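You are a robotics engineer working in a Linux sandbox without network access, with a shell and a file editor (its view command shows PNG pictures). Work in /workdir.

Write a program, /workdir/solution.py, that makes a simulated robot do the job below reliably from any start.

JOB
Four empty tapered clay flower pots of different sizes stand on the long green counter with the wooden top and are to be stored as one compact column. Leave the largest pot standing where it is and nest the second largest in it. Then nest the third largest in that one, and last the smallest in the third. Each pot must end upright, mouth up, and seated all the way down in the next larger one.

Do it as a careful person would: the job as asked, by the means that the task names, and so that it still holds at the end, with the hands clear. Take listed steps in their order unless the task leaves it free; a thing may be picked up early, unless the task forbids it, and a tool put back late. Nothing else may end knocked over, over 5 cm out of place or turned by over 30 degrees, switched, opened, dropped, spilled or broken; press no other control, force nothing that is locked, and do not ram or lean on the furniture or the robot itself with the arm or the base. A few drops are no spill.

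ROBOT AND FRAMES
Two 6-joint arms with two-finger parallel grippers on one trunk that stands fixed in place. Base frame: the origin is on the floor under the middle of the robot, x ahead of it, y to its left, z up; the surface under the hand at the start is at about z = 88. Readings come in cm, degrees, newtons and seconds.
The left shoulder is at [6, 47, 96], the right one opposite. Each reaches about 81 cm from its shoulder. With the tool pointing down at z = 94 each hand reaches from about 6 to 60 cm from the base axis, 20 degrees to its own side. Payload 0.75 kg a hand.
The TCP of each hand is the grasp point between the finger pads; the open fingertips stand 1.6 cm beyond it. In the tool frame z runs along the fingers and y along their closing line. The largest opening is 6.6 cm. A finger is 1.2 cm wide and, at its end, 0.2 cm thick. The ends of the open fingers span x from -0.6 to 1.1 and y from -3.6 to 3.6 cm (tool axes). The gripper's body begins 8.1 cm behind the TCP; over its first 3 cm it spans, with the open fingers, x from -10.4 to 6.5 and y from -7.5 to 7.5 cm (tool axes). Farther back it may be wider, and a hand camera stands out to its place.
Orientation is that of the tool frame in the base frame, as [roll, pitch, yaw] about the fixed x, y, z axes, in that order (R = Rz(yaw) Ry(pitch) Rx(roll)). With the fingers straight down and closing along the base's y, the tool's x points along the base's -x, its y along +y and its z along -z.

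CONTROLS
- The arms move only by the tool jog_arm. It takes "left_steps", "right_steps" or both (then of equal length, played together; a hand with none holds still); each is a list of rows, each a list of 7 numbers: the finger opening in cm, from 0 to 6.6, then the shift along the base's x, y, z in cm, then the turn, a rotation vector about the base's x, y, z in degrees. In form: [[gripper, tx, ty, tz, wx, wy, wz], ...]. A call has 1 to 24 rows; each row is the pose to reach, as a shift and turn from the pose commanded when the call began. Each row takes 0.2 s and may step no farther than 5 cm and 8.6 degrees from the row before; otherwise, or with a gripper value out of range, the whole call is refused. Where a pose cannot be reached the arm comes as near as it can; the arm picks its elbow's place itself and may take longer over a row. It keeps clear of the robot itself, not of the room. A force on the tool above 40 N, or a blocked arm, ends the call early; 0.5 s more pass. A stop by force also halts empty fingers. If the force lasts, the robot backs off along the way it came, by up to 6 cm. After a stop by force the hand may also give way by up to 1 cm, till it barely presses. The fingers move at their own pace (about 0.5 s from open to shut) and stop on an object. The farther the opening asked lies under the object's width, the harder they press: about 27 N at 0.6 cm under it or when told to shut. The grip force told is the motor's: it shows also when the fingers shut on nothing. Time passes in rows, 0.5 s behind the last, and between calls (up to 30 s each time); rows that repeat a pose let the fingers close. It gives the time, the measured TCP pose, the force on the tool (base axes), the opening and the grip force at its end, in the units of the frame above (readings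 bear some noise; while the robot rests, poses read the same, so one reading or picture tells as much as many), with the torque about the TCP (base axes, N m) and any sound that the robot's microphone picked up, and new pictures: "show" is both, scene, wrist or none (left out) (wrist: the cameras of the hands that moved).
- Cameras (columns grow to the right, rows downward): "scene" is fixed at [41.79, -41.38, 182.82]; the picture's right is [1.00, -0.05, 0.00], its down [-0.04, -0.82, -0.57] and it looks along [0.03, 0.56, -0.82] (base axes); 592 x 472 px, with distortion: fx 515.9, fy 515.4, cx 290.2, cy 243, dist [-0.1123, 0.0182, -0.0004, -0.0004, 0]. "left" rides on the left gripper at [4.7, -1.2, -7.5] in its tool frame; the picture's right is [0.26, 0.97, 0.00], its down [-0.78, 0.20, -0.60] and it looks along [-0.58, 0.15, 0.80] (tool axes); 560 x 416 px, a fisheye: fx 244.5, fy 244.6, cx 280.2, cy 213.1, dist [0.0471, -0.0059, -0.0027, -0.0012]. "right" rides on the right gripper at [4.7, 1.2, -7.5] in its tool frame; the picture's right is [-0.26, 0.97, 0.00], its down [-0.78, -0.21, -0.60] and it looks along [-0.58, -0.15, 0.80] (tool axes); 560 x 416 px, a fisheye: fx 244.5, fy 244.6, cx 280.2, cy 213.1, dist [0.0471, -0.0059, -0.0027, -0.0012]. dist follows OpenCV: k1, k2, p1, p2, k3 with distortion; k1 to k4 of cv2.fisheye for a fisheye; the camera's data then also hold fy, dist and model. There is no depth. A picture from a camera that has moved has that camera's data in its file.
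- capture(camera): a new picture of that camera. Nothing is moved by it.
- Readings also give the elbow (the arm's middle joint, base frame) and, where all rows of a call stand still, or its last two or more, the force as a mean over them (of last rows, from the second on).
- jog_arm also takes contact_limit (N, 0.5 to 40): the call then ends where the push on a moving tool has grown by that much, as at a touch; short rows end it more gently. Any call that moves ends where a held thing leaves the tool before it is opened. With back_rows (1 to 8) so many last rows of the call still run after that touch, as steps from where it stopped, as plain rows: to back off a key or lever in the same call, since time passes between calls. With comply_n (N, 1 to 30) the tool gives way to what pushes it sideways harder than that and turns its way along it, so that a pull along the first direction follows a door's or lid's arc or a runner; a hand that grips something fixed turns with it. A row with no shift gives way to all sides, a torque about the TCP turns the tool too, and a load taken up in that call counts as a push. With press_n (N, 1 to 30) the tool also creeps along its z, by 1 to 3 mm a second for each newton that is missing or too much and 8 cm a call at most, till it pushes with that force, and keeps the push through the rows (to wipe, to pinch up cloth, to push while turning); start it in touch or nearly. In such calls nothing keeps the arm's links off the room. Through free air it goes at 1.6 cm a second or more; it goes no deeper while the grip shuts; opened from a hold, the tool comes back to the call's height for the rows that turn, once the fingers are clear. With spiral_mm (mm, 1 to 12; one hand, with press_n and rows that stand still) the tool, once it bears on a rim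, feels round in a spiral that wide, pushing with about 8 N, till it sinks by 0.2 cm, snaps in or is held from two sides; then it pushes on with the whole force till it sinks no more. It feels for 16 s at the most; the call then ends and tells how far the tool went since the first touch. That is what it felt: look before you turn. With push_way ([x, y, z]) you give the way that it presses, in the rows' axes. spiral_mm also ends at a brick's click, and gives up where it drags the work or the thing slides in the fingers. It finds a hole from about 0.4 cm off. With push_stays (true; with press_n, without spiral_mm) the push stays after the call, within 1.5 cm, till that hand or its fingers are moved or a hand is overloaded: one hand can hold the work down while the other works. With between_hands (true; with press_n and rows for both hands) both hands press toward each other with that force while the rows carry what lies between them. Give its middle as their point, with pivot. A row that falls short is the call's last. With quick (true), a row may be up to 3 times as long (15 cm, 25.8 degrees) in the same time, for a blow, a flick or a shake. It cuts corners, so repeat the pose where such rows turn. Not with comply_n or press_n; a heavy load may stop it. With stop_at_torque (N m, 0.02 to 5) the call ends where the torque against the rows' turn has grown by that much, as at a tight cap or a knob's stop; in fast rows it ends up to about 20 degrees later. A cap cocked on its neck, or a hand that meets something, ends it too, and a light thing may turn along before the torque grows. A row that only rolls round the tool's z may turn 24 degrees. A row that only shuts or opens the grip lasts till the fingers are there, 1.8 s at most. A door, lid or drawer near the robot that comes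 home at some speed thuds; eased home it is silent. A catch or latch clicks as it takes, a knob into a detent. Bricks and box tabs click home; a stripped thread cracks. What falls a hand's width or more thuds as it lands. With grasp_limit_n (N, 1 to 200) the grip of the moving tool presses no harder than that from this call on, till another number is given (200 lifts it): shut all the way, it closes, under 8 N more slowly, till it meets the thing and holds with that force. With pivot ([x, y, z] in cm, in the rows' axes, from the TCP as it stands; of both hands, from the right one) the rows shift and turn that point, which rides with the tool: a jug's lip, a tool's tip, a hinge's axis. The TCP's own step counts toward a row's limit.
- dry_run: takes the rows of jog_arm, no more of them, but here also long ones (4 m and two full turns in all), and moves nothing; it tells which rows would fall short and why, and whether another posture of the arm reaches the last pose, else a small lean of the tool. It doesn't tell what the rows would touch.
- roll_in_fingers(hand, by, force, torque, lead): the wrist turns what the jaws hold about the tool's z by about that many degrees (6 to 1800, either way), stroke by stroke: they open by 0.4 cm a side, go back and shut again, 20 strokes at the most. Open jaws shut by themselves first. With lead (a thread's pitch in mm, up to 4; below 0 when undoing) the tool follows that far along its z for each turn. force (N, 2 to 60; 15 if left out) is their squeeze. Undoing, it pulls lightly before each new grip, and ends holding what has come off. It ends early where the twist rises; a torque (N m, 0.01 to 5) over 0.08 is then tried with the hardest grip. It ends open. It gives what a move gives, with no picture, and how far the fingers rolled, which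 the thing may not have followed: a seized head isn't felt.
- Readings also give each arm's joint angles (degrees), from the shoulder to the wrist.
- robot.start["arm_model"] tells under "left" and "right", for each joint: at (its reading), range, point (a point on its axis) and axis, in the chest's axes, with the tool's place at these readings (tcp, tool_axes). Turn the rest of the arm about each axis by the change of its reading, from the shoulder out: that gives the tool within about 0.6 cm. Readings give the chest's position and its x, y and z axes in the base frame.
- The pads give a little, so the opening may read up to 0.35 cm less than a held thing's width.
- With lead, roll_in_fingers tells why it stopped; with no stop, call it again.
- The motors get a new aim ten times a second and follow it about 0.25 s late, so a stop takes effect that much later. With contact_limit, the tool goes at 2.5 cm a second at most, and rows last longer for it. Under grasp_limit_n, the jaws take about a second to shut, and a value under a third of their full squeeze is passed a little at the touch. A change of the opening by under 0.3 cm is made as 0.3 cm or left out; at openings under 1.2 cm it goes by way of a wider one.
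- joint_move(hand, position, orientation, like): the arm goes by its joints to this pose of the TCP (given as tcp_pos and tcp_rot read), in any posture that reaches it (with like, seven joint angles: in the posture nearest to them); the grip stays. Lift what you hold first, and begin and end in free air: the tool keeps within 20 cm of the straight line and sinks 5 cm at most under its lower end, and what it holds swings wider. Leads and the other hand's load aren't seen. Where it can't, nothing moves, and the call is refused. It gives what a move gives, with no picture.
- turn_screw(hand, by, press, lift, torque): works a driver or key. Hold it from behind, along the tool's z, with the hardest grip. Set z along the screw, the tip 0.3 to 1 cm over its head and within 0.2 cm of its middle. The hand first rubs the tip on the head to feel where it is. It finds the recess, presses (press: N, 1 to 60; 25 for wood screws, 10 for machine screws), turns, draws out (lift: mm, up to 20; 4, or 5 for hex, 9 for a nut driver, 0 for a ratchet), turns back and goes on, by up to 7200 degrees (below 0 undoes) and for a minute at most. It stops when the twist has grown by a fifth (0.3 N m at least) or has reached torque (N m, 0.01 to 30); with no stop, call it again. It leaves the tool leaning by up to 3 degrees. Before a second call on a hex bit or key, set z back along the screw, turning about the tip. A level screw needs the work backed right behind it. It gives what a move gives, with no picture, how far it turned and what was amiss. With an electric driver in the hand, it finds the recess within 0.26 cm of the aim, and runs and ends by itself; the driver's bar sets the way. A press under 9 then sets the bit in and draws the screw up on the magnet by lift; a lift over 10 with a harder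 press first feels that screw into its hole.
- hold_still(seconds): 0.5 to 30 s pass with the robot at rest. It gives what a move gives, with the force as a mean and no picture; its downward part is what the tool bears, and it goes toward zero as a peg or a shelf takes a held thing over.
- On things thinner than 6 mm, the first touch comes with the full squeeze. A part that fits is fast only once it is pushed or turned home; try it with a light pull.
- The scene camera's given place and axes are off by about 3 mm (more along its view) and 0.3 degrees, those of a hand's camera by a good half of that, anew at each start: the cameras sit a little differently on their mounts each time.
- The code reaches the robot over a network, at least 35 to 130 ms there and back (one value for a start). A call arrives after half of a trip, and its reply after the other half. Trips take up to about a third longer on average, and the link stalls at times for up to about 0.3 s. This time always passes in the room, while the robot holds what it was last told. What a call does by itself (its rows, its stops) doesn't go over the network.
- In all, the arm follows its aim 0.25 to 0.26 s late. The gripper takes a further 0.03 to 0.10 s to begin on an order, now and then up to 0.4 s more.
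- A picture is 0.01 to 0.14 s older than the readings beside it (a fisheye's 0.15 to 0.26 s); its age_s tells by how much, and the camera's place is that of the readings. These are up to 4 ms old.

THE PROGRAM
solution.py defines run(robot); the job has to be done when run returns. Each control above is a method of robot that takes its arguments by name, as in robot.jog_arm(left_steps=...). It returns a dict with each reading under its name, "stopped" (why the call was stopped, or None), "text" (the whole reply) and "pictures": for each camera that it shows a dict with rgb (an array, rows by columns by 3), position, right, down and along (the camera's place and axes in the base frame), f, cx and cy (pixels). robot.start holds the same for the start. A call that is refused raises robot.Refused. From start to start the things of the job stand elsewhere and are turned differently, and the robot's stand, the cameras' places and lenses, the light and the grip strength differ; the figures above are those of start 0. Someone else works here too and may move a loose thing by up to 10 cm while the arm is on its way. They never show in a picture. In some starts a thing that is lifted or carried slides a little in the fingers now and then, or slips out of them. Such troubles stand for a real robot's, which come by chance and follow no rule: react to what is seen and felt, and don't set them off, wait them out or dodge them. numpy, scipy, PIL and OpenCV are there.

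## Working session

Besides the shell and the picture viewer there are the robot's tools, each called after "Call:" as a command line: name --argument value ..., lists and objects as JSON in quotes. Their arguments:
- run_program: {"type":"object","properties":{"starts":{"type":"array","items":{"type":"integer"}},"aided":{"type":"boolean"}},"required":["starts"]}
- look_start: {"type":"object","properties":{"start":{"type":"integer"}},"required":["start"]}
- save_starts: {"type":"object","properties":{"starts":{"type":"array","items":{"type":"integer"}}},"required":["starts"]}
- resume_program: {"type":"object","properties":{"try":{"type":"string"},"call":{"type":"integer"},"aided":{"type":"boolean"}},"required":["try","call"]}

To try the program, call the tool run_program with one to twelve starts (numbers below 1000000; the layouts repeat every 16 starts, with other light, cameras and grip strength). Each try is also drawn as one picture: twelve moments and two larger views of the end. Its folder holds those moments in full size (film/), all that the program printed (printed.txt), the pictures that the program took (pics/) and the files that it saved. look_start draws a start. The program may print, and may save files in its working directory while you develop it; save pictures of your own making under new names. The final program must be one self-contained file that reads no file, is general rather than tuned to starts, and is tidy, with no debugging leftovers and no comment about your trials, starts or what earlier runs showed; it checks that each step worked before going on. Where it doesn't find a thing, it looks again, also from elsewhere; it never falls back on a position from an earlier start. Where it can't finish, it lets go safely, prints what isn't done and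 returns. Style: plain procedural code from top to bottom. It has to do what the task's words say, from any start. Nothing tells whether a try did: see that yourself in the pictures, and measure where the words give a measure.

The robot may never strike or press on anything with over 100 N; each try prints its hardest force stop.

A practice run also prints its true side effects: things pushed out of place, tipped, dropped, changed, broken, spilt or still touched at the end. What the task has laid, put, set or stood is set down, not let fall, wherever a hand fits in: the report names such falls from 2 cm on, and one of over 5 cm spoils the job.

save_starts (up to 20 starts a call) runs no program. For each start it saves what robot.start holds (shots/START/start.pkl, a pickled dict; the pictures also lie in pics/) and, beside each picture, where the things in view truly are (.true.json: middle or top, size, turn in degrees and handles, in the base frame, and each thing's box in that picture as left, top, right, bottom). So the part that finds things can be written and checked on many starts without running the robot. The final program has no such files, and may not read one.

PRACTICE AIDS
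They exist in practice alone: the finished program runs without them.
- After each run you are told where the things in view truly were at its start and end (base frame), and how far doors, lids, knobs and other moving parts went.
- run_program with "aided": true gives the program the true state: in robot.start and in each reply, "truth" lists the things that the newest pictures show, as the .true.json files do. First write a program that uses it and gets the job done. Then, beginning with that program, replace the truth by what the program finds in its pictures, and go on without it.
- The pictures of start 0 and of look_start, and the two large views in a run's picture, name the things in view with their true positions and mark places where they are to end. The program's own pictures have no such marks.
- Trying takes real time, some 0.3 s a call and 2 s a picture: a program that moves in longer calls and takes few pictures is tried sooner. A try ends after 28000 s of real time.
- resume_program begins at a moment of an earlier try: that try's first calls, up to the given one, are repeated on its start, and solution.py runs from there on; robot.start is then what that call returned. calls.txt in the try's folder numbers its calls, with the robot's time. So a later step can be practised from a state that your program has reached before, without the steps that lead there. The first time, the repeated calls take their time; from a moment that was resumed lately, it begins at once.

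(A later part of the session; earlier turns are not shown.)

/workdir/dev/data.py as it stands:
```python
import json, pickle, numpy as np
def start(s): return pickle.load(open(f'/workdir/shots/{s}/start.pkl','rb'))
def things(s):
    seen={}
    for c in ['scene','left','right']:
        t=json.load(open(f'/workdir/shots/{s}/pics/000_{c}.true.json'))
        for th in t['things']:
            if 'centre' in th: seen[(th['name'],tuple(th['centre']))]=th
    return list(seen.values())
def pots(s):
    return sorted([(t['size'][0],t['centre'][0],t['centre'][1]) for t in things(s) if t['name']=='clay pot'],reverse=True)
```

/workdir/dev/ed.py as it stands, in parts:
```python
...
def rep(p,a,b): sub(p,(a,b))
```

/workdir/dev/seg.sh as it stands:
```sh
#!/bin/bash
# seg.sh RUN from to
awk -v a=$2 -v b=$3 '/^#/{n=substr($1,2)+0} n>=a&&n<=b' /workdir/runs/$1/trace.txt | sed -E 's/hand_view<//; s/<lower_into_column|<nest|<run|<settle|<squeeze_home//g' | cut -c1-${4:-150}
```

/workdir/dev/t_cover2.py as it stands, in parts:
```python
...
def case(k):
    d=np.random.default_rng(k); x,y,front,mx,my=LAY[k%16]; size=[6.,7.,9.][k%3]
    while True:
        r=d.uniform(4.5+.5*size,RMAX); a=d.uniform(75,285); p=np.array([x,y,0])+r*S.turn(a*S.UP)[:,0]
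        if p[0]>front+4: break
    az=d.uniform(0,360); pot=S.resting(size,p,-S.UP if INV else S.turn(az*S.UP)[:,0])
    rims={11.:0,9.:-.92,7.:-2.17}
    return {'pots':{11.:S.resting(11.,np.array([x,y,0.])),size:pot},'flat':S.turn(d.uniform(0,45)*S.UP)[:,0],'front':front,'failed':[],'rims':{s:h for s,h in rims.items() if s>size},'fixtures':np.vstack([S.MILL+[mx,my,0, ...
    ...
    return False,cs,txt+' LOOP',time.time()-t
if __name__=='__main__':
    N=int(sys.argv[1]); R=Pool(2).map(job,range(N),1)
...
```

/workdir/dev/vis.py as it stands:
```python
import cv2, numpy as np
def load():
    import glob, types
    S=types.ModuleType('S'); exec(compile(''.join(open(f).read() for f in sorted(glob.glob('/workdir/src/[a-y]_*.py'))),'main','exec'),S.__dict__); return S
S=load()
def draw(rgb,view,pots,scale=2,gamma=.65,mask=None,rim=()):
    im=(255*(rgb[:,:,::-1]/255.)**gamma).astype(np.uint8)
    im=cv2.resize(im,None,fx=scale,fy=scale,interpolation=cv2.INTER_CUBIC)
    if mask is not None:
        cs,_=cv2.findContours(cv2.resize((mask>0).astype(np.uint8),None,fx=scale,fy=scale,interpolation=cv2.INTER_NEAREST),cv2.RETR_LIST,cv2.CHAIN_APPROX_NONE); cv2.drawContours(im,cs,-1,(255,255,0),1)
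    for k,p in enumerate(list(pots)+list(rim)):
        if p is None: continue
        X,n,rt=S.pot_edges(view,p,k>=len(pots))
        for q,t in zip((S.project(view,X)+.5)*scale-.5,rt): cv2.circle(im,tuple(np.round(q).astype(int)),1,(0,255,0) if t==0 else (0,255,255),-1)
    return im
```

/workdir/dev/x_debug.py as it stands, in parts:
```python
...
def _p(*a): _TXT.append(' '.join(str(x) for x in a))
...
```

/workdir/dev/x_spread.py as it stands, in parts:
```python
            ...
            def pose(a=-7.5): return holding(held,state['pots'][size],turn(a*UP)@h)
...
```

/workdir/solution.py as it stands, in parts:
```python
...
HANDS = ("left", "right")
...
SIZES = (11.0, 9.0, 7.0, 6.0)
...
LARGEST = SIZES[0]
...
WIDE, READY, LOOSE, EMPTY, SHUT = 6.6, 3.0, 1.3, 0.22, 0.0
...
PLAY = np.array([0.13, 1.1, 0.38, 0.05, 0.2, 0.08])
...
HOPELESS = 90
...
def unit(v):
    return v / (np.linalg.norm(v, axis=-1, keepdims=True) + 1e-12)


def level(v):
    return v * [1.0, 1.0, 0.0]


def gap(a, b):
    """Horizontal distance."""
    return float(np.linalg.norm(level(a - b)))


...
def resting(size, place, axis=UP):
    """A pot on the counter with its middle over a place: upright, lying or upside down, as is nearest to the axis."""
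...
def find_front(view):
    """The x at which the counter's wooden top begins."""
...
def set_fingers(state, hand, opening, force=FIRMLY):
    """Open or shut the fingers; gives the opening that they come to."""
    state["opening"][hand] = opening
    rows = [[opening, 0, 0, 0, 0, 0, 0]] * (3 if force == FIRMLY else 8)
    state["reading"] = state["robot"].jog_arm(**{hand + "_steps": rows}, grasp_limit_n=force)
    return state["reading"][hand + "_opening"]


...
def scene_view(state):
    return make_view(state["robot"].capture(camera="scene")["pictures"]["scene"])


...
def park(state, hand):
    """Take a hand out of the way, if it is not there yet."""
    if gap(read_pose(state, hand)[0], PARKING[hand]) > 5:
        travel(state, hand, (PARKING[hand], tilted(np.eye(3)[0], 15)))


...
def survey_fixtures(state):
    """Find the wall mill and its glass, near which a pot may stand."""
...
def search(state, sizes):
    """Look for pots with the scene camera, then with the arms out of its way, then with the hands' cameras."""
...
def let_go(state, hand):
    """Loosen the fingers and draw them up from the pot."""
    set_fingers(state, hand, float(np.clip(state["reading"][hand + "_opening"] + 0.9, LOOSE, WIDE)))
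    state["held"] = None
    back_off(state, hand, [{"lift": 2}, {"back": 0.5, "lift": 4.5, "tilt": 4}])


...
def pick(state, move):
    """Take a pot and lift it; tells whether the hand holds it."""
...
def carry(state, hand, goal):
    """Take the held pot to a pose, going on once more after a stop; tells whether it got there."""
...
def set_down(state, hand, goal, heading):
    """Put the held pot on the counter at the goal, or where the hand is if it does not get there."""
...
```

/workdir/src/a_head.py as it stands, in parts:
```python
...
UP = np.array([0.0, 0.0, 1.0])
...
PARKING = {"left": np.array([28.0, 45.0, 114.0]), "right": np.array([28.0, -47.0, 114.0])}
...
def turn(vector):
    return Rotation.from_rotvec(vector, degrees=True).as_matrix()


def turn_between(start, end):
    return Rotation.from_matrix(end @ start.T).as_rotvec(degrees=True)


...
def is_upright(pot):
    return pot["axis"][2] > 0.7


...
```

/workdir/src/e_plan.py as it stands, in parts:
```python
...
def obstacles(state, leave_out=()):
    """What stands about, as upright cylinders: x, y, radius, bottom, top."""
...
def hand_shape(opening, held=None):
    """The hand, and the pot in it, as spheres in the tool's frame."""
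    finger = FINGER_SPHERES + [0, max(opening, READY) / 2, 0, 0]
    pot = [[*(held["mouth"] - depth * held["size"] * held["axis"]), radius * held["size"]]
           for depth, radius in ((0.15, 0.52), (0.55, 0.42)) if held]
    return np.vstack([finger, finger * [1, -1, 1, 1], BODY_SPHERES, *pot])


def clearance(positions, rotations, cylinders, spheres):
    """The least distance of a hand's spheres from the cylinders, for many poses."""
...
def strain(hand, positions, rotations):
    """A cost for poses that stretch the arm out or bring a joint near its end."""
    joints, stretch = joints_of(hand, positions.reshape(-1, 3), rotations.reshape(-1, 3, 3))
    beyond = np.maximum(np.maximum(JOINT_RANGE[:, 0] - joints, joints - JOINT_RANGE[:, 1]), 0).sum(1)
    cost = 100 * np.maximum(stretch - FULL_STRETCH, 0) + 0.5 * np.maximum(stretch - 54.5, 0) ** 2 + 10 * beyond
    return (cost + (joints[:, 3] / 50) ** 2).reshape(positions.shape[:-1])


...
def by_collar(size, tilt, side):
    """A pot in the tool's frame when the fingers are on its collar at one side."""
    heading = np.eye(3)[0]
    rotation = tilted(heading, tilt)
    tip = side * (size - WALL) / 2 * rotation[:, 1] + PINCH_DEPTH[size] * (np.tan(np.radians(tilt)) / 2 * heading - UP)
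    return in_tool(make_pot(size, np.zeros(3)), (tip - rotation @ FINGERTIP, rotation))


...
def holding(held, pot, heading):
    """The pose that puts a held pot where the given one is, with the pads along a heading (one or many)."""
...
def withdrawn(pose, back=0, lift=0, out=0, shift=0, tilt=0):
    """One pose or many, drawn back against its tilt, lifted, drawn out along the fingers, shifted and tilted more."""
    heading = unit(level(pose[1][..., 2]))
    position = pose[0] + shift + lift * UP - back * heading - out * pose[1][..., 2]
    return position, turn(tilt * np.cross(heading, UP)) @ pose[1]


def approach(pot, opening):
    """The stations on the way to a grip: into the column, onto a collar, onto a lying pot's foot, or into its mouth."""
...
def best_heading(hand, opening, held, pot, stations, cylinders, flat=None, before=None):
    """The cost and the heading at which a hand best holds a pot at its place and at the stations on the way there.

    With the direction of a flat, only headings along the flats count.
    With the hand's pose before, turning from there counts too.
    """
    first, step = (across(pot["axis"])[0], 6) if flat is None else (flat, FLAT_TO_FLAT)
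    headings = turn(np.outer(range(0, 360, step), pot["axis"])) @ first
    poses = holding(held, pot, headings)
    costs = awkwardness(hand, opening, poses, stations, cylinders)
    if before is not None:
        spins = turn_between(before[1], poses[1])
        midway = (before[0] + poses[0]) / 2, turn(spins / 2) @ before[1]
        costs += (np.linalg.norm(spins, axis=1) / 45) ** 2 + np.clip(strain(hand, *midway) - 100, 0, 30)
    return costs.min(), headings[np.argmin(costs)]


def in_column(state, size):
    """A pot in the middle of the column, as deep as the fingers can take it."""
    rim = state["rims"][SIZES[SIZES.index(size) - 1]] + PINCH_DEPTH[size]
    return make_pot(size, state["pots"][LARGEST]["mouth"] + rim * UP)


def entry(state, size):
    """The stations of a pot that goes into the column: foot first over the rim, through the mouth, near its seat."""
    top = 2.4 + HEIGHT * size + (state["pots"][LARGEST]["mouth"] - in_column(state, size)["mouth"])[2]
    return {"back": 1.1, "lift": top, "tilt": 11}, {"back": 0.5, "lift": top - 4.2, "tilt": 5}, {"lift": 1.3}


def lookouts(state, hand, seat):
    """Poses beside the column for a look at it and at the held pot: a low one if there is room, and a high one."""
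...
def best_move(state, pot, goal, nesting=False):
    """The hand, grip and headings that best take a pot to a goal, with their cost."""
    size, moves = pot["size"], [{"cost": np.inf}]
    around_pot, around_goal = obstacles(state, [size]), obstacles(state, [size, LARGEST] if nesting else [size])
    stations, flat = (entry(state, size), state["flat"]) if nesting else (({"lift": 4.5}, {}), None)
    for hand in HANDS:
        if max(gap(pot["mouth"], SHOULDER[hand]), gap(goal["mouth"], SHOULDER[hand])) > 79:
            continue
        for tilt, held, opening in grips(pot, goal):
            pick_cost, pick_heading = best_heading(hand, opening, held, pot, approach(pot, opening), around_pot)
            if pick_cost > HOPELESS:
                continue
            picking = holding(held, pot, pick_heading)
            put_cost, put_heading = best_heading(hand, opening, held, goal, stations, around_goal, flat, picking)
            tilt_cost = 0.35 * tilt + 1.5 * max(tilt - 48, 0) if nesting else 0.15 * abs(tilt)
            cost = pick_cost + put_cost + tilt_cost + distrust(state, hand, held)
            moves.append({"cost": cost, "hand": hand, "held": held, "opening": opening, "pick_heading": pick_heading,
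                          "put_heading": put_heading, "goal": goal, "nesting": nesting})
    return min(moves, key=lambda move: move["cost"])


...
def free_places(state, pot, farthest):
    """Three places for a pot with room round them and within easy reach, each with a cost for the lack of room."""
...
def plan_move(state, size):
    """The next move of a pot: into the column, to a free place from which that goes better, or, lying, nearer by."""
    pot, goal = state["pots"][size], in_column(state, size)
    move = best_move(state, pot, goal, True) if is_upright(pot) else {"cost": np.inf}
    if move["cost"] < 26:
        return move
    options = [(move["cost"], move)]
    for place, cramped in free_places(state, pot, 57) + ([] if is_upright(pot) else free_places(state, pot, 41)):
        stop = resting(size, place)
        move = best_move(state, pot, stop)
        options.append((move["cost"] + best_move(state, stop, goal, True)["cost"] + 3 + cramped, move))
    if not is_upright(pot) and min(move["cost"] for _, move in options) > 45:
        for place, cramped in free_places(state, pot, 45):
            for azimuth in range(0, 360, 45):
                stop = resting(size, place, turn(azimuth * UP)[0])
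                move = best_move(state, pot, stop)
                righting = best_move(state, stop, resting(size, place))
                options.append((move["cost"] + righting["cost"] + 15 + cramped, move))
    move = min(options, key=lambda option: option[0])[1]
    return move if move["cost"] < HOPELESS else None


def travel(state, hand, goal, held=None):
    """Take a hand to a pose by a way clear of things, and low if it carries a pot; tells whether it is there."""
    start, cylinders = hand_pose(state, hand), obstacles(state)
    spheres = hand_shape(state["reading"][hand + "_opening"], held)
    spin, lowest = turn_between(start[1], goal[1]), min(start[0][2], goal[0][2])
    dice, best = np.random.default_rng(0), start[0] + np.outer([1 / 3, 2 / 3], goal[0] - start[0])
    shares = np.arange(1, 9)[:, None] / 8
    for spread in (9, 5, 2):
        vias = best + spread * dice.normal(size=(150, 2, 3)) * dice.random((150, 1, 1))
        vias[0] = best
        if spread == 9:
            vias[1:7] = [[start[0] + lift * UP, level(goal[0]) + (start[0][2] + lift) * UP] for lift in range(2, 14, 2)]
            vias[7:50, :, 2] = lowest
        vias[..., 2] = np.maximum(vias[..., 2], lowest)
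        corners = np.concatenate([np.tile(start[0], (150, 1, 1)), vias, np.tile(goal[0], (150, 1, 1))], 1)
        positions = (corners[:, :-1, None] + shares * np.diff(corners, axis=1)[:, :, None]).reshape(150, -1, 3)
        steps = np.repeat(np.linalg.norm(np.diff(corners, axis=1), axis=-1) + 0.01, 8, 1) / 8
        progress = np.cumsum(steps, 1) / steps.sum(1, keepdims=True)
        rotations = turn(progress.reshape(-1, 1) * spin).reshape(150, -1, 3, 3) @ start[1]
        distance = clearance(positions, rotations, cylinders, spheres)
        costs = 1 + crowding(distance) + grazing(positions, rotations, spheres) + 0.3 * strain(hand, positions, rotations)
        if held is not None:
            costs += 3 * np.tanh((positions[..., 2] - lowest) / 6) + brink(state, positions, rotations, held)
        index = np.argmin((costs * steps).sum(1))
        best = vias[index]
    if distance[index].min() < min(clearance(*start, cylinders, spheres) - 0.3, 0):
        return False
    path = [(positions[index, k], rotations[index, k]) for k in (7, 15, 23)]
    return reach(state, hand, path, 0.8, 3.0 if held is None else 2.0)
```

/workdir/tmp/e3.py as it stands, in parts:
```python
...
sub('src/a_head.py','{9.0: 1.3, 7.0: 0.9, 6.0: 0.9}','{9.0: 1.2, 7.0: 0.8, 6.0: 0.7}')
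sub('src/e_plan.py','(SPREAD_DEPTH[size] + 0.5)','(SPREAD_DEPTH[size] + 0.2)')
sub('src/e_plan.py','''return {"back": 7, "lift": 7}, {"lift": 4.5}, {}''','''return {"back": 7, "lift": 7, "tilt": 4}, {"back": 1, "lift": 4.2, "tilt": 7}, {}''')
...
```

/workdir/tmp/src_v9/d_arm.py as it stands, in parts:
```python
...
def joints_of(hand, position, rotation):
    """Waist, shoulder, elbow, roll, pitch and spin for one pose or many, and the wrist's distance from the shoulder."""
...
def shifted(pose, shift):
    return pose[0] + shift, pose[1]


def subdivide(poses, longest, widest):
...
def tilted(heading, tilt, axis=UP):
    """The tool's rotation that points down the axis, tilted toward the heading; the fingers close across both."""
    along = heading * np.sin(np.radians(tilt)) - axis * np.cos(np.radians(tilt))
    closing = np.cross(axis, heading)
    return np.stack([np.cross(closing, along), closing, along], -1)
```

```bash
cd /workdir; dev/seg.sh 043_start48 0 99 170 | sed -E 's/ 11:\[.*9:\[[^ ]* [^ ]* [^ ]*//' 
```

```text
#5 view 1 scene_view<<module>   7:[64.7 17.0 91.2]t180y-9 6:[43.6 -11.6 90.7]t0y-49
#5 find_front: 29.5
#6 view 2 scene_view<search   7:[64.7 17.0 91.2]t180y-9 6:[43.6 -11.6 90.7]t0y-49
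#6 find_pots: 6:[43.3 -11.1]1.28 7L-180:[64.1 17.4]1.11 11:[58.0 4.1]1.07
#9 plan_move: 7.0 left t130 s-0 o6.6 c28 h-36>-91 nest False goal [40.3 13.8 91.5]
#12 STOP None | chest axes: [[1.0, 0.0, 0.0], [0.0, 1.0, 0.0], [0.0, 0.0, 1.0]] drive<drive<reach
#12 reach: failed miss [0.0 -2.4 0.9] travel<close_in<pinch
#12 travel: failed
#12 close_in: False
#13 pinch: False
#13 pick: False
#13 plan_move: 7.0 left t130 s-0 o6.6 c34 h-36>-91 nest False goal [40.3 13.8 91.5]
#15 STOP None | chest axes: [[1.0, 0.0, 0.0], [0.0, 1.0, 0.0], [0.0, 0.0, 1.0]] drive<drive<reach
#15 reach: failed miss [-2.4 -0.0 9.3] travel<close_in<pinch
#15 travel: failed
#15 close_in: False
#16 pinch: False
#16 pick: False
#16 plan_move: 7.0 left t130 s-0 o6.6 c40 h-36>-91 nest False goal [40.3 13.8 91.5]
#18 STOP None | chest axes: [[1.0, 0.0, 0.0], [0.0, 1.0, 0.0], [0.0, 0.0, 1.0]] drive<drive<reach
#18 reach: failed miss [-4.7 2.7 15.7] travel<close_in<pinch
#18 travel: failed
#18 close_in: False
#19 pinch: False
#19 pick: False
#19 plan_move: 7.0 left t130 s-0 o6.6 c46 h-36>-91 nest False goal [40.3 13.8 91.5]
#21 STOP None | chest axes: [[1.0, 0.0, 0.0], [0.0, 1.0, 0.0], [0.0, 0.0, 1.0]] drive<drive<reach
#21 reach: failed miss [-7.1 5.5 23.3] travel<close_in<pinch
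#21 travel: failed
#21 close_in: False
#22 pinch: False
#22 pick: False
#22 plan_move: 7.0 left t130 s-0 o6.6 c52 h-36>-91 nest False goal [40.3 13.8 91.5]
#24 STOP None | chest axes: [[1.0, 0.0, 0.0], [0.0, 1.0, 0.0], [0.0, 0.0, 1.0]] drive<drive<reach
#24 reach: failed miss [-10.1 8.6 30.4] travel<close_in<pinch
#24 travel: failed
#24 close_in: False
#25 STOP None | chest axes: [[1.0, 0.0, 0.0], [0.0, 1.0, 0.0], [0.0, 0.0, 1.0]] drive<drive<reach
#25 reach: failed miss [-0.5 0.5 -1.1] back_off<pinch<pick
#25 pinch: False
#25 pick: False
#25 plan_move: 7.0 left t130 s-0 o6.6 c58 h-36>-91 nest False goal [40.3 13.8 91.5]
#27 STOP None | chest axes: [[1.0, 0.0, 0.0], [0.0, 1.0, 0.0], [0.0, 0.0, 1.0]] drive<drive<reach
#27 reach: failed miss [-12.9 12.0 34.7] travel<close_in<pinch
#27 travel: failed
#27 close_in: False
#30 reach: failed miss [-2.3 0.2 -3.4] back_off<pinch<pick
#30 pinch: False
#30 pick: False
#30 plan_move: 7.0 left t130 s-0 o6.6 c64 h-36>-91 nest False goal [40.3 13.8 91.5]
#32 STOP None | chest axes: [[1.0, 0.0, 0.0], [0.0, 1.0, 0.0], [0.0, 0.0, 1.0]] drive<drive<reach
#32 reach: failed miss [-17.3 14.6 37.4] travel<close_in<pinch
#32 travel: failed
#32 close_in: False
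#35 reach: failed miss [-1.2 -0.0 -5.1] back_off<pinch<pick
#35 pinch: False
#35 pick: False
#35 plan_move: 7.0 left t130 s-0 o6.6 c70 h-36>-91 nest False goal [40.3 13.8 91.5]
#37 STOP None | chest axes: [[1.0, 0.0, 0.0], [0.0, 1.0, 0.0], [0.0, 0.0, 1.0]] drive<drive<reach
#37 reach: failed miss [-20.8 16.7 38.9] travel<close_in<pinch
#37 travel: failed
#37 close_in: False
#40 reach: failed miss [-1.1 -0.1 -6.1] back_off<pinch<pick
#40 pinch: False
#40 pick: False
#40 plan_move: 7.0 left t130 s-0 o6.6 c76 h-36>-91 nest False goal [40.3 13.8 91.5]
#42 STOP None | chest axes: [[1.0, 0.0, 0.0], [0.0, 1.0, 0.0], [0.0, 0.0, 1.0]] drive<drive<reach
#42 reach: failed miss [-24.7 18.7 40.1] travel<close_in<pinch
#42 travel: failed
#42 close_in: False
#45 reach: failed miss [-2.0 -0.5 -6.2] back_off<pinch<pick
#45 pinch: False
#45 pick: False
#45 plan_move: 7.0 left t145 s-0 o6.6 c77 h-36>-91 nest False goal [40.3 13.8 91.5]
#47 STOP None | chest axes: [[1.0, 0.0, 0.0], [0.0, 1.0, 0.0], [0.0, 0.0, 1.0]] drive<drive<reach
#47 reach: failed miss [-30.3 21.3 39.3] travel<close_in<pinch
#47 travel: failed
#47 close_in: False
#48 STOP None | chest axes: [[1.0, 0.0, 0.0], [0.0, 1.0, 0.0], [0.0, 0.0, 1.0]] drive<drive<reach
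#48 reach: failed miss [-0.7 -0.9 -6.8] back_off<pinch<pick
#48 pinch: False
#48 pick: False
#48 plan_move: 7.0 left t130 s-0 o6.6 c82 h-36>-91 nest False goal [40.3 13.8 91.5]
#50 STOP None | chest axes: [[1.0, 0.0, 0.0], [0.0, 1.0, 0.0], [0.0, 0.0, 1.0]] drive<drive<reach
#50 reach: failed miss [-32.4 21.3 41.9] travel<close_in<pinch
#50 travel: failed
#50 close_in: False
#51 STOP None | chest axes: [[1.0, 0.0, 0.0], [0.0, 1.0, 0.0], [0.0, 0.0, 1.0]] drive<drive<reach
#51 reach: failed miss [2.8 -1.7 -7.5] back_off<pinch<pick
#51 pinch: False
#51 pick: False
#51 plan_move: 7.0 left t145 s-0 o6.6 c83 h-36>-91 nest False goal [40.3 13.8 91.5]
#53 STOP None | chest axes: [[1.0, 0.0, 0.0], [0.0, 1.0, 0.0], [0.0, 0.0, 1.0]] drive<drive<reach
#53 reach: failed miss [-33.9 22.4 40.2] travel<close_in<pinch
#53 travel: failed
#53 close_in: False
#54 STOP None | chest axes: [[1.0, 0.0, 0.0], [0.0, 1.0, 0.0], [0.0, 0.0, 1.0]] drive<drive<reach
#54 reach: failed miss [2.9 -1.4 -7.8] back_off<pinch<pick
#54 pinch: False
#54 pick: False
#54 nest: False
END  9:[58.5 3.5 92.9]t0y154 7:[64.7 17.0 91.2]t180y-9 6:[43.6 -11.6 90.7]t0y-49
```

```bash
cd /workdir && cat > tmp/q.py <<'E'
import sys; sys.path.insert(0,'dev')
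from vis import S
import numpy as np, pickle
L=pickle.load(open('runs/043_start48/log.pkl','rb'))
for e in L:
    if e[0]=='call' and e[1] in (10,11,12,13,14,15,18):
        r=e[4]; p=np.array(r['left_tcp_pos']); R=S.Rotation.from_euler('xyz',r['left_tcp_rot'],degrees=True).as_matrix()
        print(e[1],p,'along',R[:,2].round(2),'x',R[:,0].round(2),r['left_joint angles'],[np.round(v,1) for v in S.joints_of('left',p,R)], len(e[3].get('left_steps',[])))
        if e[1] in (12,15): print(r['text'][:700]); print(np.round(e[3]['left_steps'],1)[[0,1,2,-3,-1]])
E
python tmp/q.py; python -c "
import sys; sys.path.insert(0,'dev')
import data; print({k:[(j['range']) for j in v['joints']] if 'joints' in v else v for k,v in data.start(0)['arm_model'].items()})" | cut -c1-600
```

```text
10 [ 56.27   5.45 104.28] along [ 0.58 -0.49 -0.65] x [-0.51  0.41 -0.76] [39.4, 30.0, 0.0, 63.2, 1.2, 37.6, -0.4] [array([-39.4,  41.2,  52.1,  -1. ,  37.4,   0.3]), np.float64(54.4)] 3
11 [ 57.91  16.07 102.32] along [ 0.56 -0.45 -0.7 ] x [0.8  0.52 0.3 ] [28.3, 22.1, 0.0, 78.0, 13.3, 35.5, -133.4] [array([-28.2,  33.3,  66.8, -13.4,  35.4, 133.4]), np.float64(50.6)] 24
12 [ 58.09  19.39 101.18] along [ 0.58 -0.42 -0.7 ] x [ 0.76 -0.03  0.65] [25.3, 19.7, 0.0, 83.9, 14.9, 32.1, -175.4] [array([-25.3,  31. ,  72.6, -14.8,  32.2, 175.3]), np.float64(48.8)] 17
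clock: 204.2
left_tcp_pos: [58.09, 19.39, 101.18]
left_tcp_rot: [156.6, -40.3, -2.5]
left_contact_force: [20.3, -9.8, 1.8]
left_ft_torque: [0.06, 0.48, -0.11]
left_opening: 6.6
left_grip_force: 0.2
left_joint angles: [25.3, 19.7, 0.0, 83.9, 14.9, 32.1, -175.4]
left_elbow: [20.19, 40.29, 122.2]
left hand out of reach, approached as far as the arm can: row 9 (row 9: joint 6 at its end (1 is at the shoulder); short by 0.7 cm and 5.0 degrees)
right_tcp_pos: [28.33, -46.98, 114.01]
right_tcp_rot: [-179.1, 12.0, -178.7]
right_contact_force: [-0.5, 0.6, -0.5]
right_ft_torque: [0.0, 0.0, -0.03]
right_opening: 1.67
right_grip_force: 0.0
right_joint angles: [0.8, -31.3, 0.0, 104.2, -0.8, 95.1, -0.6]
r
[[  6.6   0.2   0.4  -0.1   3.   -2.3  -3.1]
 [  6.6   0.2   0.9  -0.3   6.   -4.6  -6.2]
 [  6.6   0.2   1.3  -0.5   8.9  -6.9  -9.3]
 [  6.6   0.3   5.7  -2.2  38.6 -29.8 -40. ]
 [  6.6   0.4   5.5  -3.1  38.5 -29.  -40.5]]
13 [ 55.51  21.52 109.75] along [ 0.59 -0.42 -0.69] x [ 0.75 -0.03  0.66] [24.3, 10.7, 0.0, 80.9, 12.0, 43.1, -172.4] [array([-24.3,  21.9,  69.8, -12.1,  43. , 172.4]), np.float64(49.7)] 14
14 [ 55.48  21.47 109.92] along [ 0.59 -0.42 -0.69] x [ 0.75 -0.03  0.66] [24.4, 10.6, 0.0, 80.8, 12.0, 43.1, -172.4] [array([-24.4,  21.9,  69.6, -12. ,  43.1, 172.4]), np.float64(49.8)] 3
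15 [ 55.66  21.77 109.55] along [ 0.59 -0.42 -0.68] x [ 0.74 -0.06  0.67] [23.9, 10.6, 0.0, 81.6, 12.5, 42.1, -175.1] [array([-23.9,  21.9,  70.3, -12.6,  42.3, 175.1]), np.float64(49.5)] 10
clock: 218.9
left_tcp_pos: [55.66, 21.77, 109.55]
left_tcp_rot: [158.0, -42.4, -4.6]
left_contact_force: [11.8, -5.3, 6.5]
left_ft_torque: [0.25, 0.46, -0.07]
left_opening: 6.6
left_grip_force: 0.1
left_joint angles: [23.9, 10.6, 0.0, 81.6, 12.5, 42.1, -175.1]
left_elbow: [16.42, 42.41, 124.39]
left hand out of reach, approached as far as the arm can: row 1 (row 1: joint 6 at its end (1 is at the shoulder); short by 0.9 cm and 2.0 degrees)
right_tcp_pos: [28.33, -46.98, 114.01]
right_tcp_rot: [-179.1, 12.0, -178.7]
right_contact_force: [-0.4, 0.0, -0.4]
right_ft_torque: [0.0, 0.02, -0.03]
right_opening: 1.67
right_grip_force: 0.0
right_joint angles: [0.8, -31.3, 0.0, 104.2, -0.8, 95.1, -0.6]
[[  6.6   0.5   1.3  -1.2   2.   -2.2  -2.5]
 [  6.6   1.2   1.4  -4.5   4.8  -3.4  -5.6]
 [  6.6   1.6   1.7  -6.6   7.3  -6.   -8.9]
 [  6.6   2.5   0.2 -11.   13.1 -12.1 -16.7]
 [  6.6   2.6   0.3  -9.7  12.7 -13.3 -16.5]]
18 [ 53.42  24.51 115.99] along [ 0.6  -0.41 -0.69] x [ 0.73 -0.07  0.68] [21.9, 5.1, 0.0, 76.5, 11.6, 53.1, -174.9] [array([-21.9,  16.3,  65.3, -11.6,  53.2, 174.8]), np.float64(51.0)] 13
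{'left': {'at': [0.03, -19.03, 0.0, 89.84, -0.05, 109.63, 0.14], 'range': [[-175.0, 175.0], [-104.0, 70.0], [0.0, 0.0], [2.0, 178.0], [-175.0, 175.0], [-105.0, 126.0], [-175.0, 175.0]], 'point': [[6.0, 47.0, -4.81], [6.0, 47.0, 0.0], [6.0, 47.0, 0.0], [1.85, 47.0, 30.3], [20.74, 46.99, 36.88], [30.18, 46.99, 40.16], [30.1, 47.0, 29.69]], 'axis': [[0.0, 0.0, -1.0], [0.0004, 1.0, 0.0], [0.0, 0.0, 0.0], [0.0004, 1.0, 0.0], [-0.9444, 0.0004, -0.3288], [0.0002, 1.0, 0.0007], [0.0076, -0.0007, 1.0]], 'slides': [False, False, False, False, False, False, False], 'tcp': [30.03, 47.0, 20.19], 'tool_axes
```

```bash
cd /workdir && python - <<'E'
import sys; sys.path.insert(0,'dev')
from ed import rep
f='src/e_plan.py'
rep(f,'''def travel(state, hand, goal, held=None):''','''def turning(hand, start, goal, shares):
    """The tool's rotations at shares of the way from one pose to another; a wide spin goes as its joint allows."""
    spin = joints_of(hand, *goal)[0][5] - joints_of(hand, *start)[0][5]
    spin = spin * UP * (abs(spin) > 120)
    swing = turn_between(start[1], goal[1] @ turn(-spin))
    return (turn(np.outer(shares, swing)) @ start[1] @ turn(np.outer(shares, spin))).reshape(*shares.shape, 3, 3)


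def travel(state, hand, goal, held=None):''')
rep(f,'''    spheres = hand_shape(state["reading"][hand + "_opening"], held)
    spin, lowest = turn_between(start[1], goal[1]), min(start[0][2], goal[0][2])
''','''    spheres, lowest = hand_shape(state["reading"][hand + "_opening"], held), min(start[0][2], goal[0][2])
''')
rep(f,'''        progress = np.cumsum(steps, 1) / steps.sum(1, keepdims=True)
        rotations = turn(progress.reshape(-1, 1) * spin).reshape(150, -1, 3, 3) @ start[1]
''','''        rotations = turning(hand, start, goal, np.cumsum(steps, 1) / steps.sum(1, keepdims=True))
''')
rep(f,"for k in (7, 15, 23)]","for k in range(3, 24, 4)]")
rep(f,'''        spins = turn_between(before[1], poses[1])
        midway = (before[0] + poses[0]) / 2, turn(spins / 2) @ before[1]
        costs += (np.linalg.norm(spins, axis=1) / 45) ** 2''','''        turns = turn_between(before[1], poses[1])
        midway = (before[0] + poses[0]) / 2, turn(turns / 2) @ before[1]
        costs += (np.linalg.norm(turns, axis=1) / 45) ** 2''')
E
cat > dev/t_path.py <<'E'
# offline: the travels of a planned move, with a perfect arm; worst strain, counter clearance and obstacle clearance
from t_cover2 import *
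def job(k):
    st,size,txt=case(k); st['lean']={h:np.eye(3) for h in S.HANDS}; st['aim']={}; st['reading']={}; pose={}
    for h in S.HANDS: pose[h]=(S.PARKING[h],S.tilted(np.eye(3)[0],15)); st['reading'][h+'_opening']=6.6
    S.hand_pose=lambda s,h:pose[h]
    def reach(s,h,path,*a):
        P=S.subdivide([pose[h]]+path,1.5,4.); p=np.array([q[0] for q in P]); R=np.array([q[1] for q in P]); pose[h]=path[-1]
        J,stretch=S.joints_of(h,p,R); sp=S.hand_shape(s['reading'][h+'_opening'],s.get('held'))
        out.append(f"[st{stretch.max():.1f} sp{J[:,5].min():.0f}..{J[:,5].max():.0f} p{J[:,4].min():.0f}..{J[:,4].max():.0f} r{np.abs(J[:,3]).max():.0f} z{S.clearance(p,R,S.COUNTER_TOP,sp).min():.1f} o{S.clearance(p,R,S.obstacles(s),sp).min():.1f} up{p[:,2].max()-p[-1,2]:.0f}]"); return True
    S.reach=reach; out=[]
    for n in range(4):
        m=S.plan_move(st,size)
        if m is None: out.append('NONE'); break
        h=m['hand']; pot=st['pots'][size]; st['reading'][h+'_opening']=m['opening']; st['held']=None
        g=S.holding(m['held'],pot,m['pick_heading']); out.append(f"\n     {h[0]} o{m['opening']} c{m['cost']:.0f}")
        if not S.travel(st,h,S.withdrawn(g,**S.approach(pot,m['opening'])[0])): out.append('REFUSED')
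        pose[h]=S.shifted(g,2.2*S.UP); del st['pots'][size]; st['held']=m['held']; st['reading'][h+'_opening']=0.4 if m['opening']<4 else .75*size
        if not S.travel(st,h,S.shifted(S.holding(m['held'],m['goal'],m['put_heading']),2.2*S.UP),m['held']): out.append('REFUSED')
        st['pots'][size]=m['goal']; pose[h]=S.shifted(pose[h],3*S.UP)
        if S.is_upright(m['goal']): break
    return txt+' '.join(out)
if __name__=='__main__':
    for r in Pool(2).map(job,range(int(sys.argv[1])),1): print(r)
E
cd dev && time python t_path.py 10 inv
```

```text
  0 D6 at [49. 15.] r15 a132 az15
     l o6.6 c29 [st41.0 sp-159..-6 p23..93 r16 z10.1 o6.5 up14] [st54.7 sp-156..120 p16..93 r55 z-0.0 o3.7 up3] 
     l o3.0 c8 [st55.7 sp-8..116 p94..99 r69 z5.7 o1.0 up4] [st52.5 sp-12..20 p65..89 r72 z1.4 o7.1 up0]
  1 D7 at [ 51. -20.] r14 a275 az52
     r o6.6 c29 [st40.9 sp0..161 p24..93 r14 z11.0 o6.3 up13] [st45.4 sp-137..158 p16..83 r57 z-0.4 o3.3 up6] 
     r o3.0 c6 [st54.5 sp-133..111 p86..117 r57 z7.0 o0.1 up6] [st49.3 sp68..116 p81..104 r53 z1.2 o7.2 up0]
  2 D9 at [45.  0.] r12 a138 az293
     r o6.6 c27 [st53.9 sp-85..6 p77..94 r61 z7.8 o5.5 up12] [st55.8 sp-137..-86 p58..73 r63 z-1.1 o1.4 up11] 
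     r o3.0 c7 [st56.1 sp-133..145 p68..111 r53 z7.1 o-1.7 up16] [st50.4 sp115..150 p73..95 r55 z1.2 o4.7 up0]
  3 D6 at [43.  5.] r8 a125 az288
     l o6.6 c29 [st41.0 sp-158..-6 p24..93 r17 z10.1 o6.5 up14] [st54.3 sp-163..-125 p17..98 r52 z-0.0 o-0.1 up6] 
     l o3.0 c6 [st56.6 sp-122..99 p100..109 r57 z6.8 o1.0 up2] [st53.4 sp55..103 p84..97 r59 z1.2 o6.7 up0]
  4 D7 at [34. -1.] r18 a182 az351
     l o6.6 c27 [st53.1 sp-10..82 p83..94 r50 z9.0 o6.0 up14] [st53.3 sp81..129 p64..84 r53 z-0.4 o4.8 up4] 
     l o3.0 c7 [st55.3 sp-20..125 p86..107 r70 z5.5 o0.1 up4] [st51.4 sp-25..8 p69..96 r72 z1.2 o7.3 up1]
  5 D9 at [ 48. -15.] r17 a245 az186
     r o6.6 c26 [st55.0 sp0..75 p93..101 r58 z7.8 o5.5 up12] [st54.4 sp72..134 p63..88 r59 z-1.1 o4.7 up9] 
     r o3.0 c6 [st56.0 sp-127..130 p81..104 r59 z6.6 o-1.7 up11] [st53.7 sp-131..-105 p83..93 r62 z1.3 o5.2 up0]
  6 D6 at [48.  2.] r14 a147 az133
     r o6.6 c30 [st47.4 sp-158..0 p30..93 r18 z10.1 o6.5 up14] [st54.7 sp-159..120 p28..93 r55 z-0.0 o3.6 up4] 
     r o3.0 c8 [st55.9 sp-8..116 p93..99 r69 z5.7 o1.0 up1] [st52.2 sp-12..22 p63..89 r72 z1.2 o3.5 up0]
  7 D7 at [ 49. -25.] r15 a263 az279
     r o6.6 c27 [st52.9 sp0..70 p93..98 r47 z9.0 o5.0 up14] [st50.5 sp67..127 p65..91 r49 z-0.4 o3.4 up4] 
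     r o3.0 c8 [st55.0 sp-143..123 p93..104 r52 z7.2 o0.3 up3] [st53.7 sp-146..-112 p74..88 r56 z1.3 o2.7 up0]
  8 D9 at [ 49. -17.] r12 a282 az115
     r o6.6 c26 [st46.2 sp0..74 p75..95 r63 z7.8 o4.1 up12] [st48.7 sp73..133 p58..81 r67 z-1.1 o2.1 up8] 
     r o3.0 c6 [st55.6 sp-142..130 p84..118 r52 z6.6 o-1.4 up14] [st45.0 sp-145..-85 p74..94 r56 z1.2 o5.1 up0]
  9 D6 at [42. 19.] r18 a135 az217
     l o6.6 c27 [st54.4 sp-65..-6 p93..104 r40 z10.1 o6.5 up14] [st53.9 sp-114..-61 p82..102 r50 z-0.0 o5.8 up3] 
     l o3.0 c6 [st56.1 sp-111..107 p103..112 r55 z6.7 o1.0 up2] [st50.7 sp64..112 p82..100 r56 z1.2 o5.0 up0]
real	1m8.625s
user	2m11.861s
sys	0m3.207s
```

```bash
cd /workdir && python - <<'E'
import sys; sys.path.insert(0,'dev')
from ed import rep
f='src/e_plan.py'
rep(f,'''        costs += (np.linalg.norm(turns, axis=1) / 45) ** 2 + np.clip(strain(hand, *midway) - 100, 0, 30)
''','''        spins = np.abs(joints_of(hand, *poses)[0][:, 5] - joints_of(hand, *before)[0][5])
        costs += (np.maximum(np.linalg.norm(turns, axis=1), spins - 45) / 45) ** 2
        costs += np.clip(strain(hand, *midway) - 100, 0, 30)
''')
rep(f,'''                righting = best_move(state, stop, resting(size, place))
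                options.append((move["cost"] + righting["cost"] + 15 + cramped, move))
''','''                if move["cost"] < HOPELESS:
                    righting = best_move(state, stop, resting(size, place))
                    options.append((move["cost"] + righting["cost"] + 15 + cramped, move))
''')
E
cat > dev/x_fumble.py <<'E'
def _fumbles(robot):
    global grips
    state = {"robot": robot, "reading": robot.start, "pots": {}, "rims": {LARGEST: 0.0}, "flat": None, "held": None, "failed": [], "origin": None, "front": None,
             "fixtures": np.zeros((0, 5)), "aim": {}, "play": {hand: (-PLAY, PLAY) for hand in HANDS}, "lean": {hand: np.eye(3) for hand in HANDS}, "opening": {hand: WIDE for hand in HANDS}}
    seed=int(robot.start['pictures']['scene']['rgb'].sum())%100000; dice=np.random.default_rng(seed)
    def truth(cams=('scene',)):
        return {round(t['size'][0]):t for c in cams for t in robot.capture(camera=c)['truth'] if t['name']=='clay pot' and 'centre' in t}
    search(state,SIZES); state['front']=find_front(scene_view(state)); survey_fixtures(state)
    def step(move):
        if not pick(state,move): return False
        set_down(state,move['hand'],move['goal'],move['put_heading']); return move['held']['size'] in state['pots']
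    def invert(size):
        global grips
        own=grips; grips=lambda pot,goal:[(t,by_collar(size,t,s),READY) for t in range(15,55,6) for s in (-1,1)]
        try:
            moves=[]
            for place,cramped in free_places(state,state['pots'][size],47)[:2]:
                for az in range(0,360,45):
                    stop=resting(size,place,turn(az*UP)[0]); m=best_move(state,state['pots'][size],stop)
                    if m['cost']<70: moves.append((m,stop,cramped))
        finally: grips=own
        col=state['pots'][LARGEST]['mouth']; C=obstacles(state,[size]); goals=[]
        for k in range(300):
            p=col+dice.uniform(6.5+size/2,16)*turn(dice.uniform(80,280)*UP)[0]
            if (np.linalg.norm(p[:2]-C[:,:2],axis=1)-C[:,2]).min()>size/2+1 and p[0]>state['front']+7: goals.append(resting(size,p,-UP))
        if not moves or not goals: return False
        moves=sorted(moves,key=lambda o:o[0]['cost']+o[2])[:6]
        m=min(moves,key=lambda o:o[0]['cost']+o[2]+best_move(state,o[1],goals[0])['cost'])[0]
        _p('HARNESS lay',size,round(m['cost']))
        if not step(m): return False
        for n in range(2):
            if not search(state,[size]) or is_upright(state['pots'][size]): return False
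            m=min((best_move(state,state['pots'][size],g) for g in goals[:4]),key=lambda m:m['cost']); _p('HARNESS invert',size,m['cost'])
            if m['cost']>80: return False
            if step(m): return True
    def fumble(size):
        for n in range(3):
            if not search(state,[LARGEST,size]): return False
            move=plan_move(state,size)
            if move is None: return False
            if not move['nesting']: step(move); continue
            if not pick(state,move): continue
            hand=move['hand']; seat=holding(state['held'],in_column(state,size),move['put_heading']); low=lookouts(state,hand,seat)[0]
            top=withdrawn(seat,**entry(state,size)[0]); d=dice.uniform(4.5,7.5)
            carry(state,hand,shifted(top,d*unit(level(low[0]-top[0]))))
            set_fingers(state,hand,1.2); set_fingers(state,hand,SHUT); let_go(state,hand); return True
    def recover(size):
        n0=robot.n; state['failed']=[]
        for k in range(8):
            if not search(state,[LARGEST,size]): return 'notfound'
            if is_upright(state['pots'][size]):
                t=truth(('scene','left','right')).get(round(size))
                if t is None or t['tilt']<10: return f'ok{k}/{robot.n-n0}'
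            move=plan_move(state,size)
            if move is None: return 'noplan'
            if move['nesting']:
                if not pick(state,move): continue
                set_down(state,move['hand'],resting(size,state['origin']['mouth']),move['pick_heading'])
            else: step(move)
        return 'toomany'
    order=list(dice.permutation([9.,7.,6.]))
    for k,size in enumerate(order):
        if robot.n>190: break
        size=float(size); kind=invert if k==0 and _INVERT else fumble
        done=search(state,[LARGEST,size]) and kind(size)
        T=truth(('scene','left','right')); t=T.get(round(size)); state['pots'].pop(size,None)
        inside=t is not None and 11 in T and gap(np.array(t['centre']),np.array(T[11]['centre']))<3
        txt=f"{kind.__name__} {size:.0f} {done} "+('unseen' if t is None else f"t{t['tilt']} at {np.round(t['centre'])[:2]}")
        _p('HARNESS',txt)
        if inside: print(txt,'IN',end='; '); continue
        r=recover(size) if t is None or t['tilt']>20 else '-'; print(txt,r,end='; '); _p('HARNESS result',r)
    for h in HANDS: park(state,h)
_INVERT=True
run=_fumbles
E
python build.py dev/x_fumble.py dev/x_debug.py && python - <<'E'
import sys; sys.path.insert(0,'/workdir/dev')
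import subprocess
print(subprocess.run('python -m pyflakes /workdir/solution.py',shell=True,capture_output=True,text=True))
E
cd dev; python t_path.py 4 inv; cd ..; grep -n "fumble\|HAND\b" src/*.py
```

```text
1504 lines
CompletedProcess(args='python -m pyflakes /workdir/solution.py', returncode=1, stdout='', stderr='
python3.13: No module named pyflakes\n')
  0 D6 at [49. 15.] r15 a132 az15
     l o6.6 c30 [st41.0 sp-159..-6 p23..93 r16 z10.1 o6.5 up14] [st54.7 sp-163..-120 p16..93 r55 z-0.0 o6.2 up4] 
     l o3.0 c8 [st56.7 sp-116..8 p92..100 r69 z5.7 o1.0 up1] [st52.2 sp-22..12 p63..89 r72 z1.2 o4.6 up0]
  1 D7 at [ 51. -20.] r14 a275 az52
     r o6.6 c28 [st44.7 sp0..85 p62..93 r55 z9.0 o4.4 up14] [st48.2 sp84..136 p53..84 r59 z-0.4 o4.1 up5] 
     r o3.0 c7 [st53.7 sp-36..132 p87..107 r67 z5.2 o0.1 up7] [st45.9 sp-40..5 p64..95 r72 z1.2 o6.0 up1]
  2 D9 at [45.  0.] r12 a138 az293
     r o6.6 c27 [st53.9 sp-85..6 p77..94 r61 z7.8 o5.5 up12] [st55.8 sp-137..-86 p58..73 r63 z-1.1 o1.4 up11] 
     r o3.0 c7 [st56.1 sp-133..145 p68..111 r53 z7.1 o-1.7 up16] [st50.4 sp115..150 p73..95 r55 z1.2 o4.7 up0]
  3 D6 at [43.  5.] r8 a125 az288
     l o6.6 c29 [st41.0 sp-158..-6 p24..93 r17 z10.1 o6.5 up14] [st54.3 sp-163..-125 p17..98 r52 z-0.0 o-0.1 up6] 
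     l o3.0 c6 [st56.6 sp-122..99 p100..109 r57 z6.8 o1.0 up2] [st53.4 sp55..103 p84..97 r59 z1.2 o6.7 up0]
```

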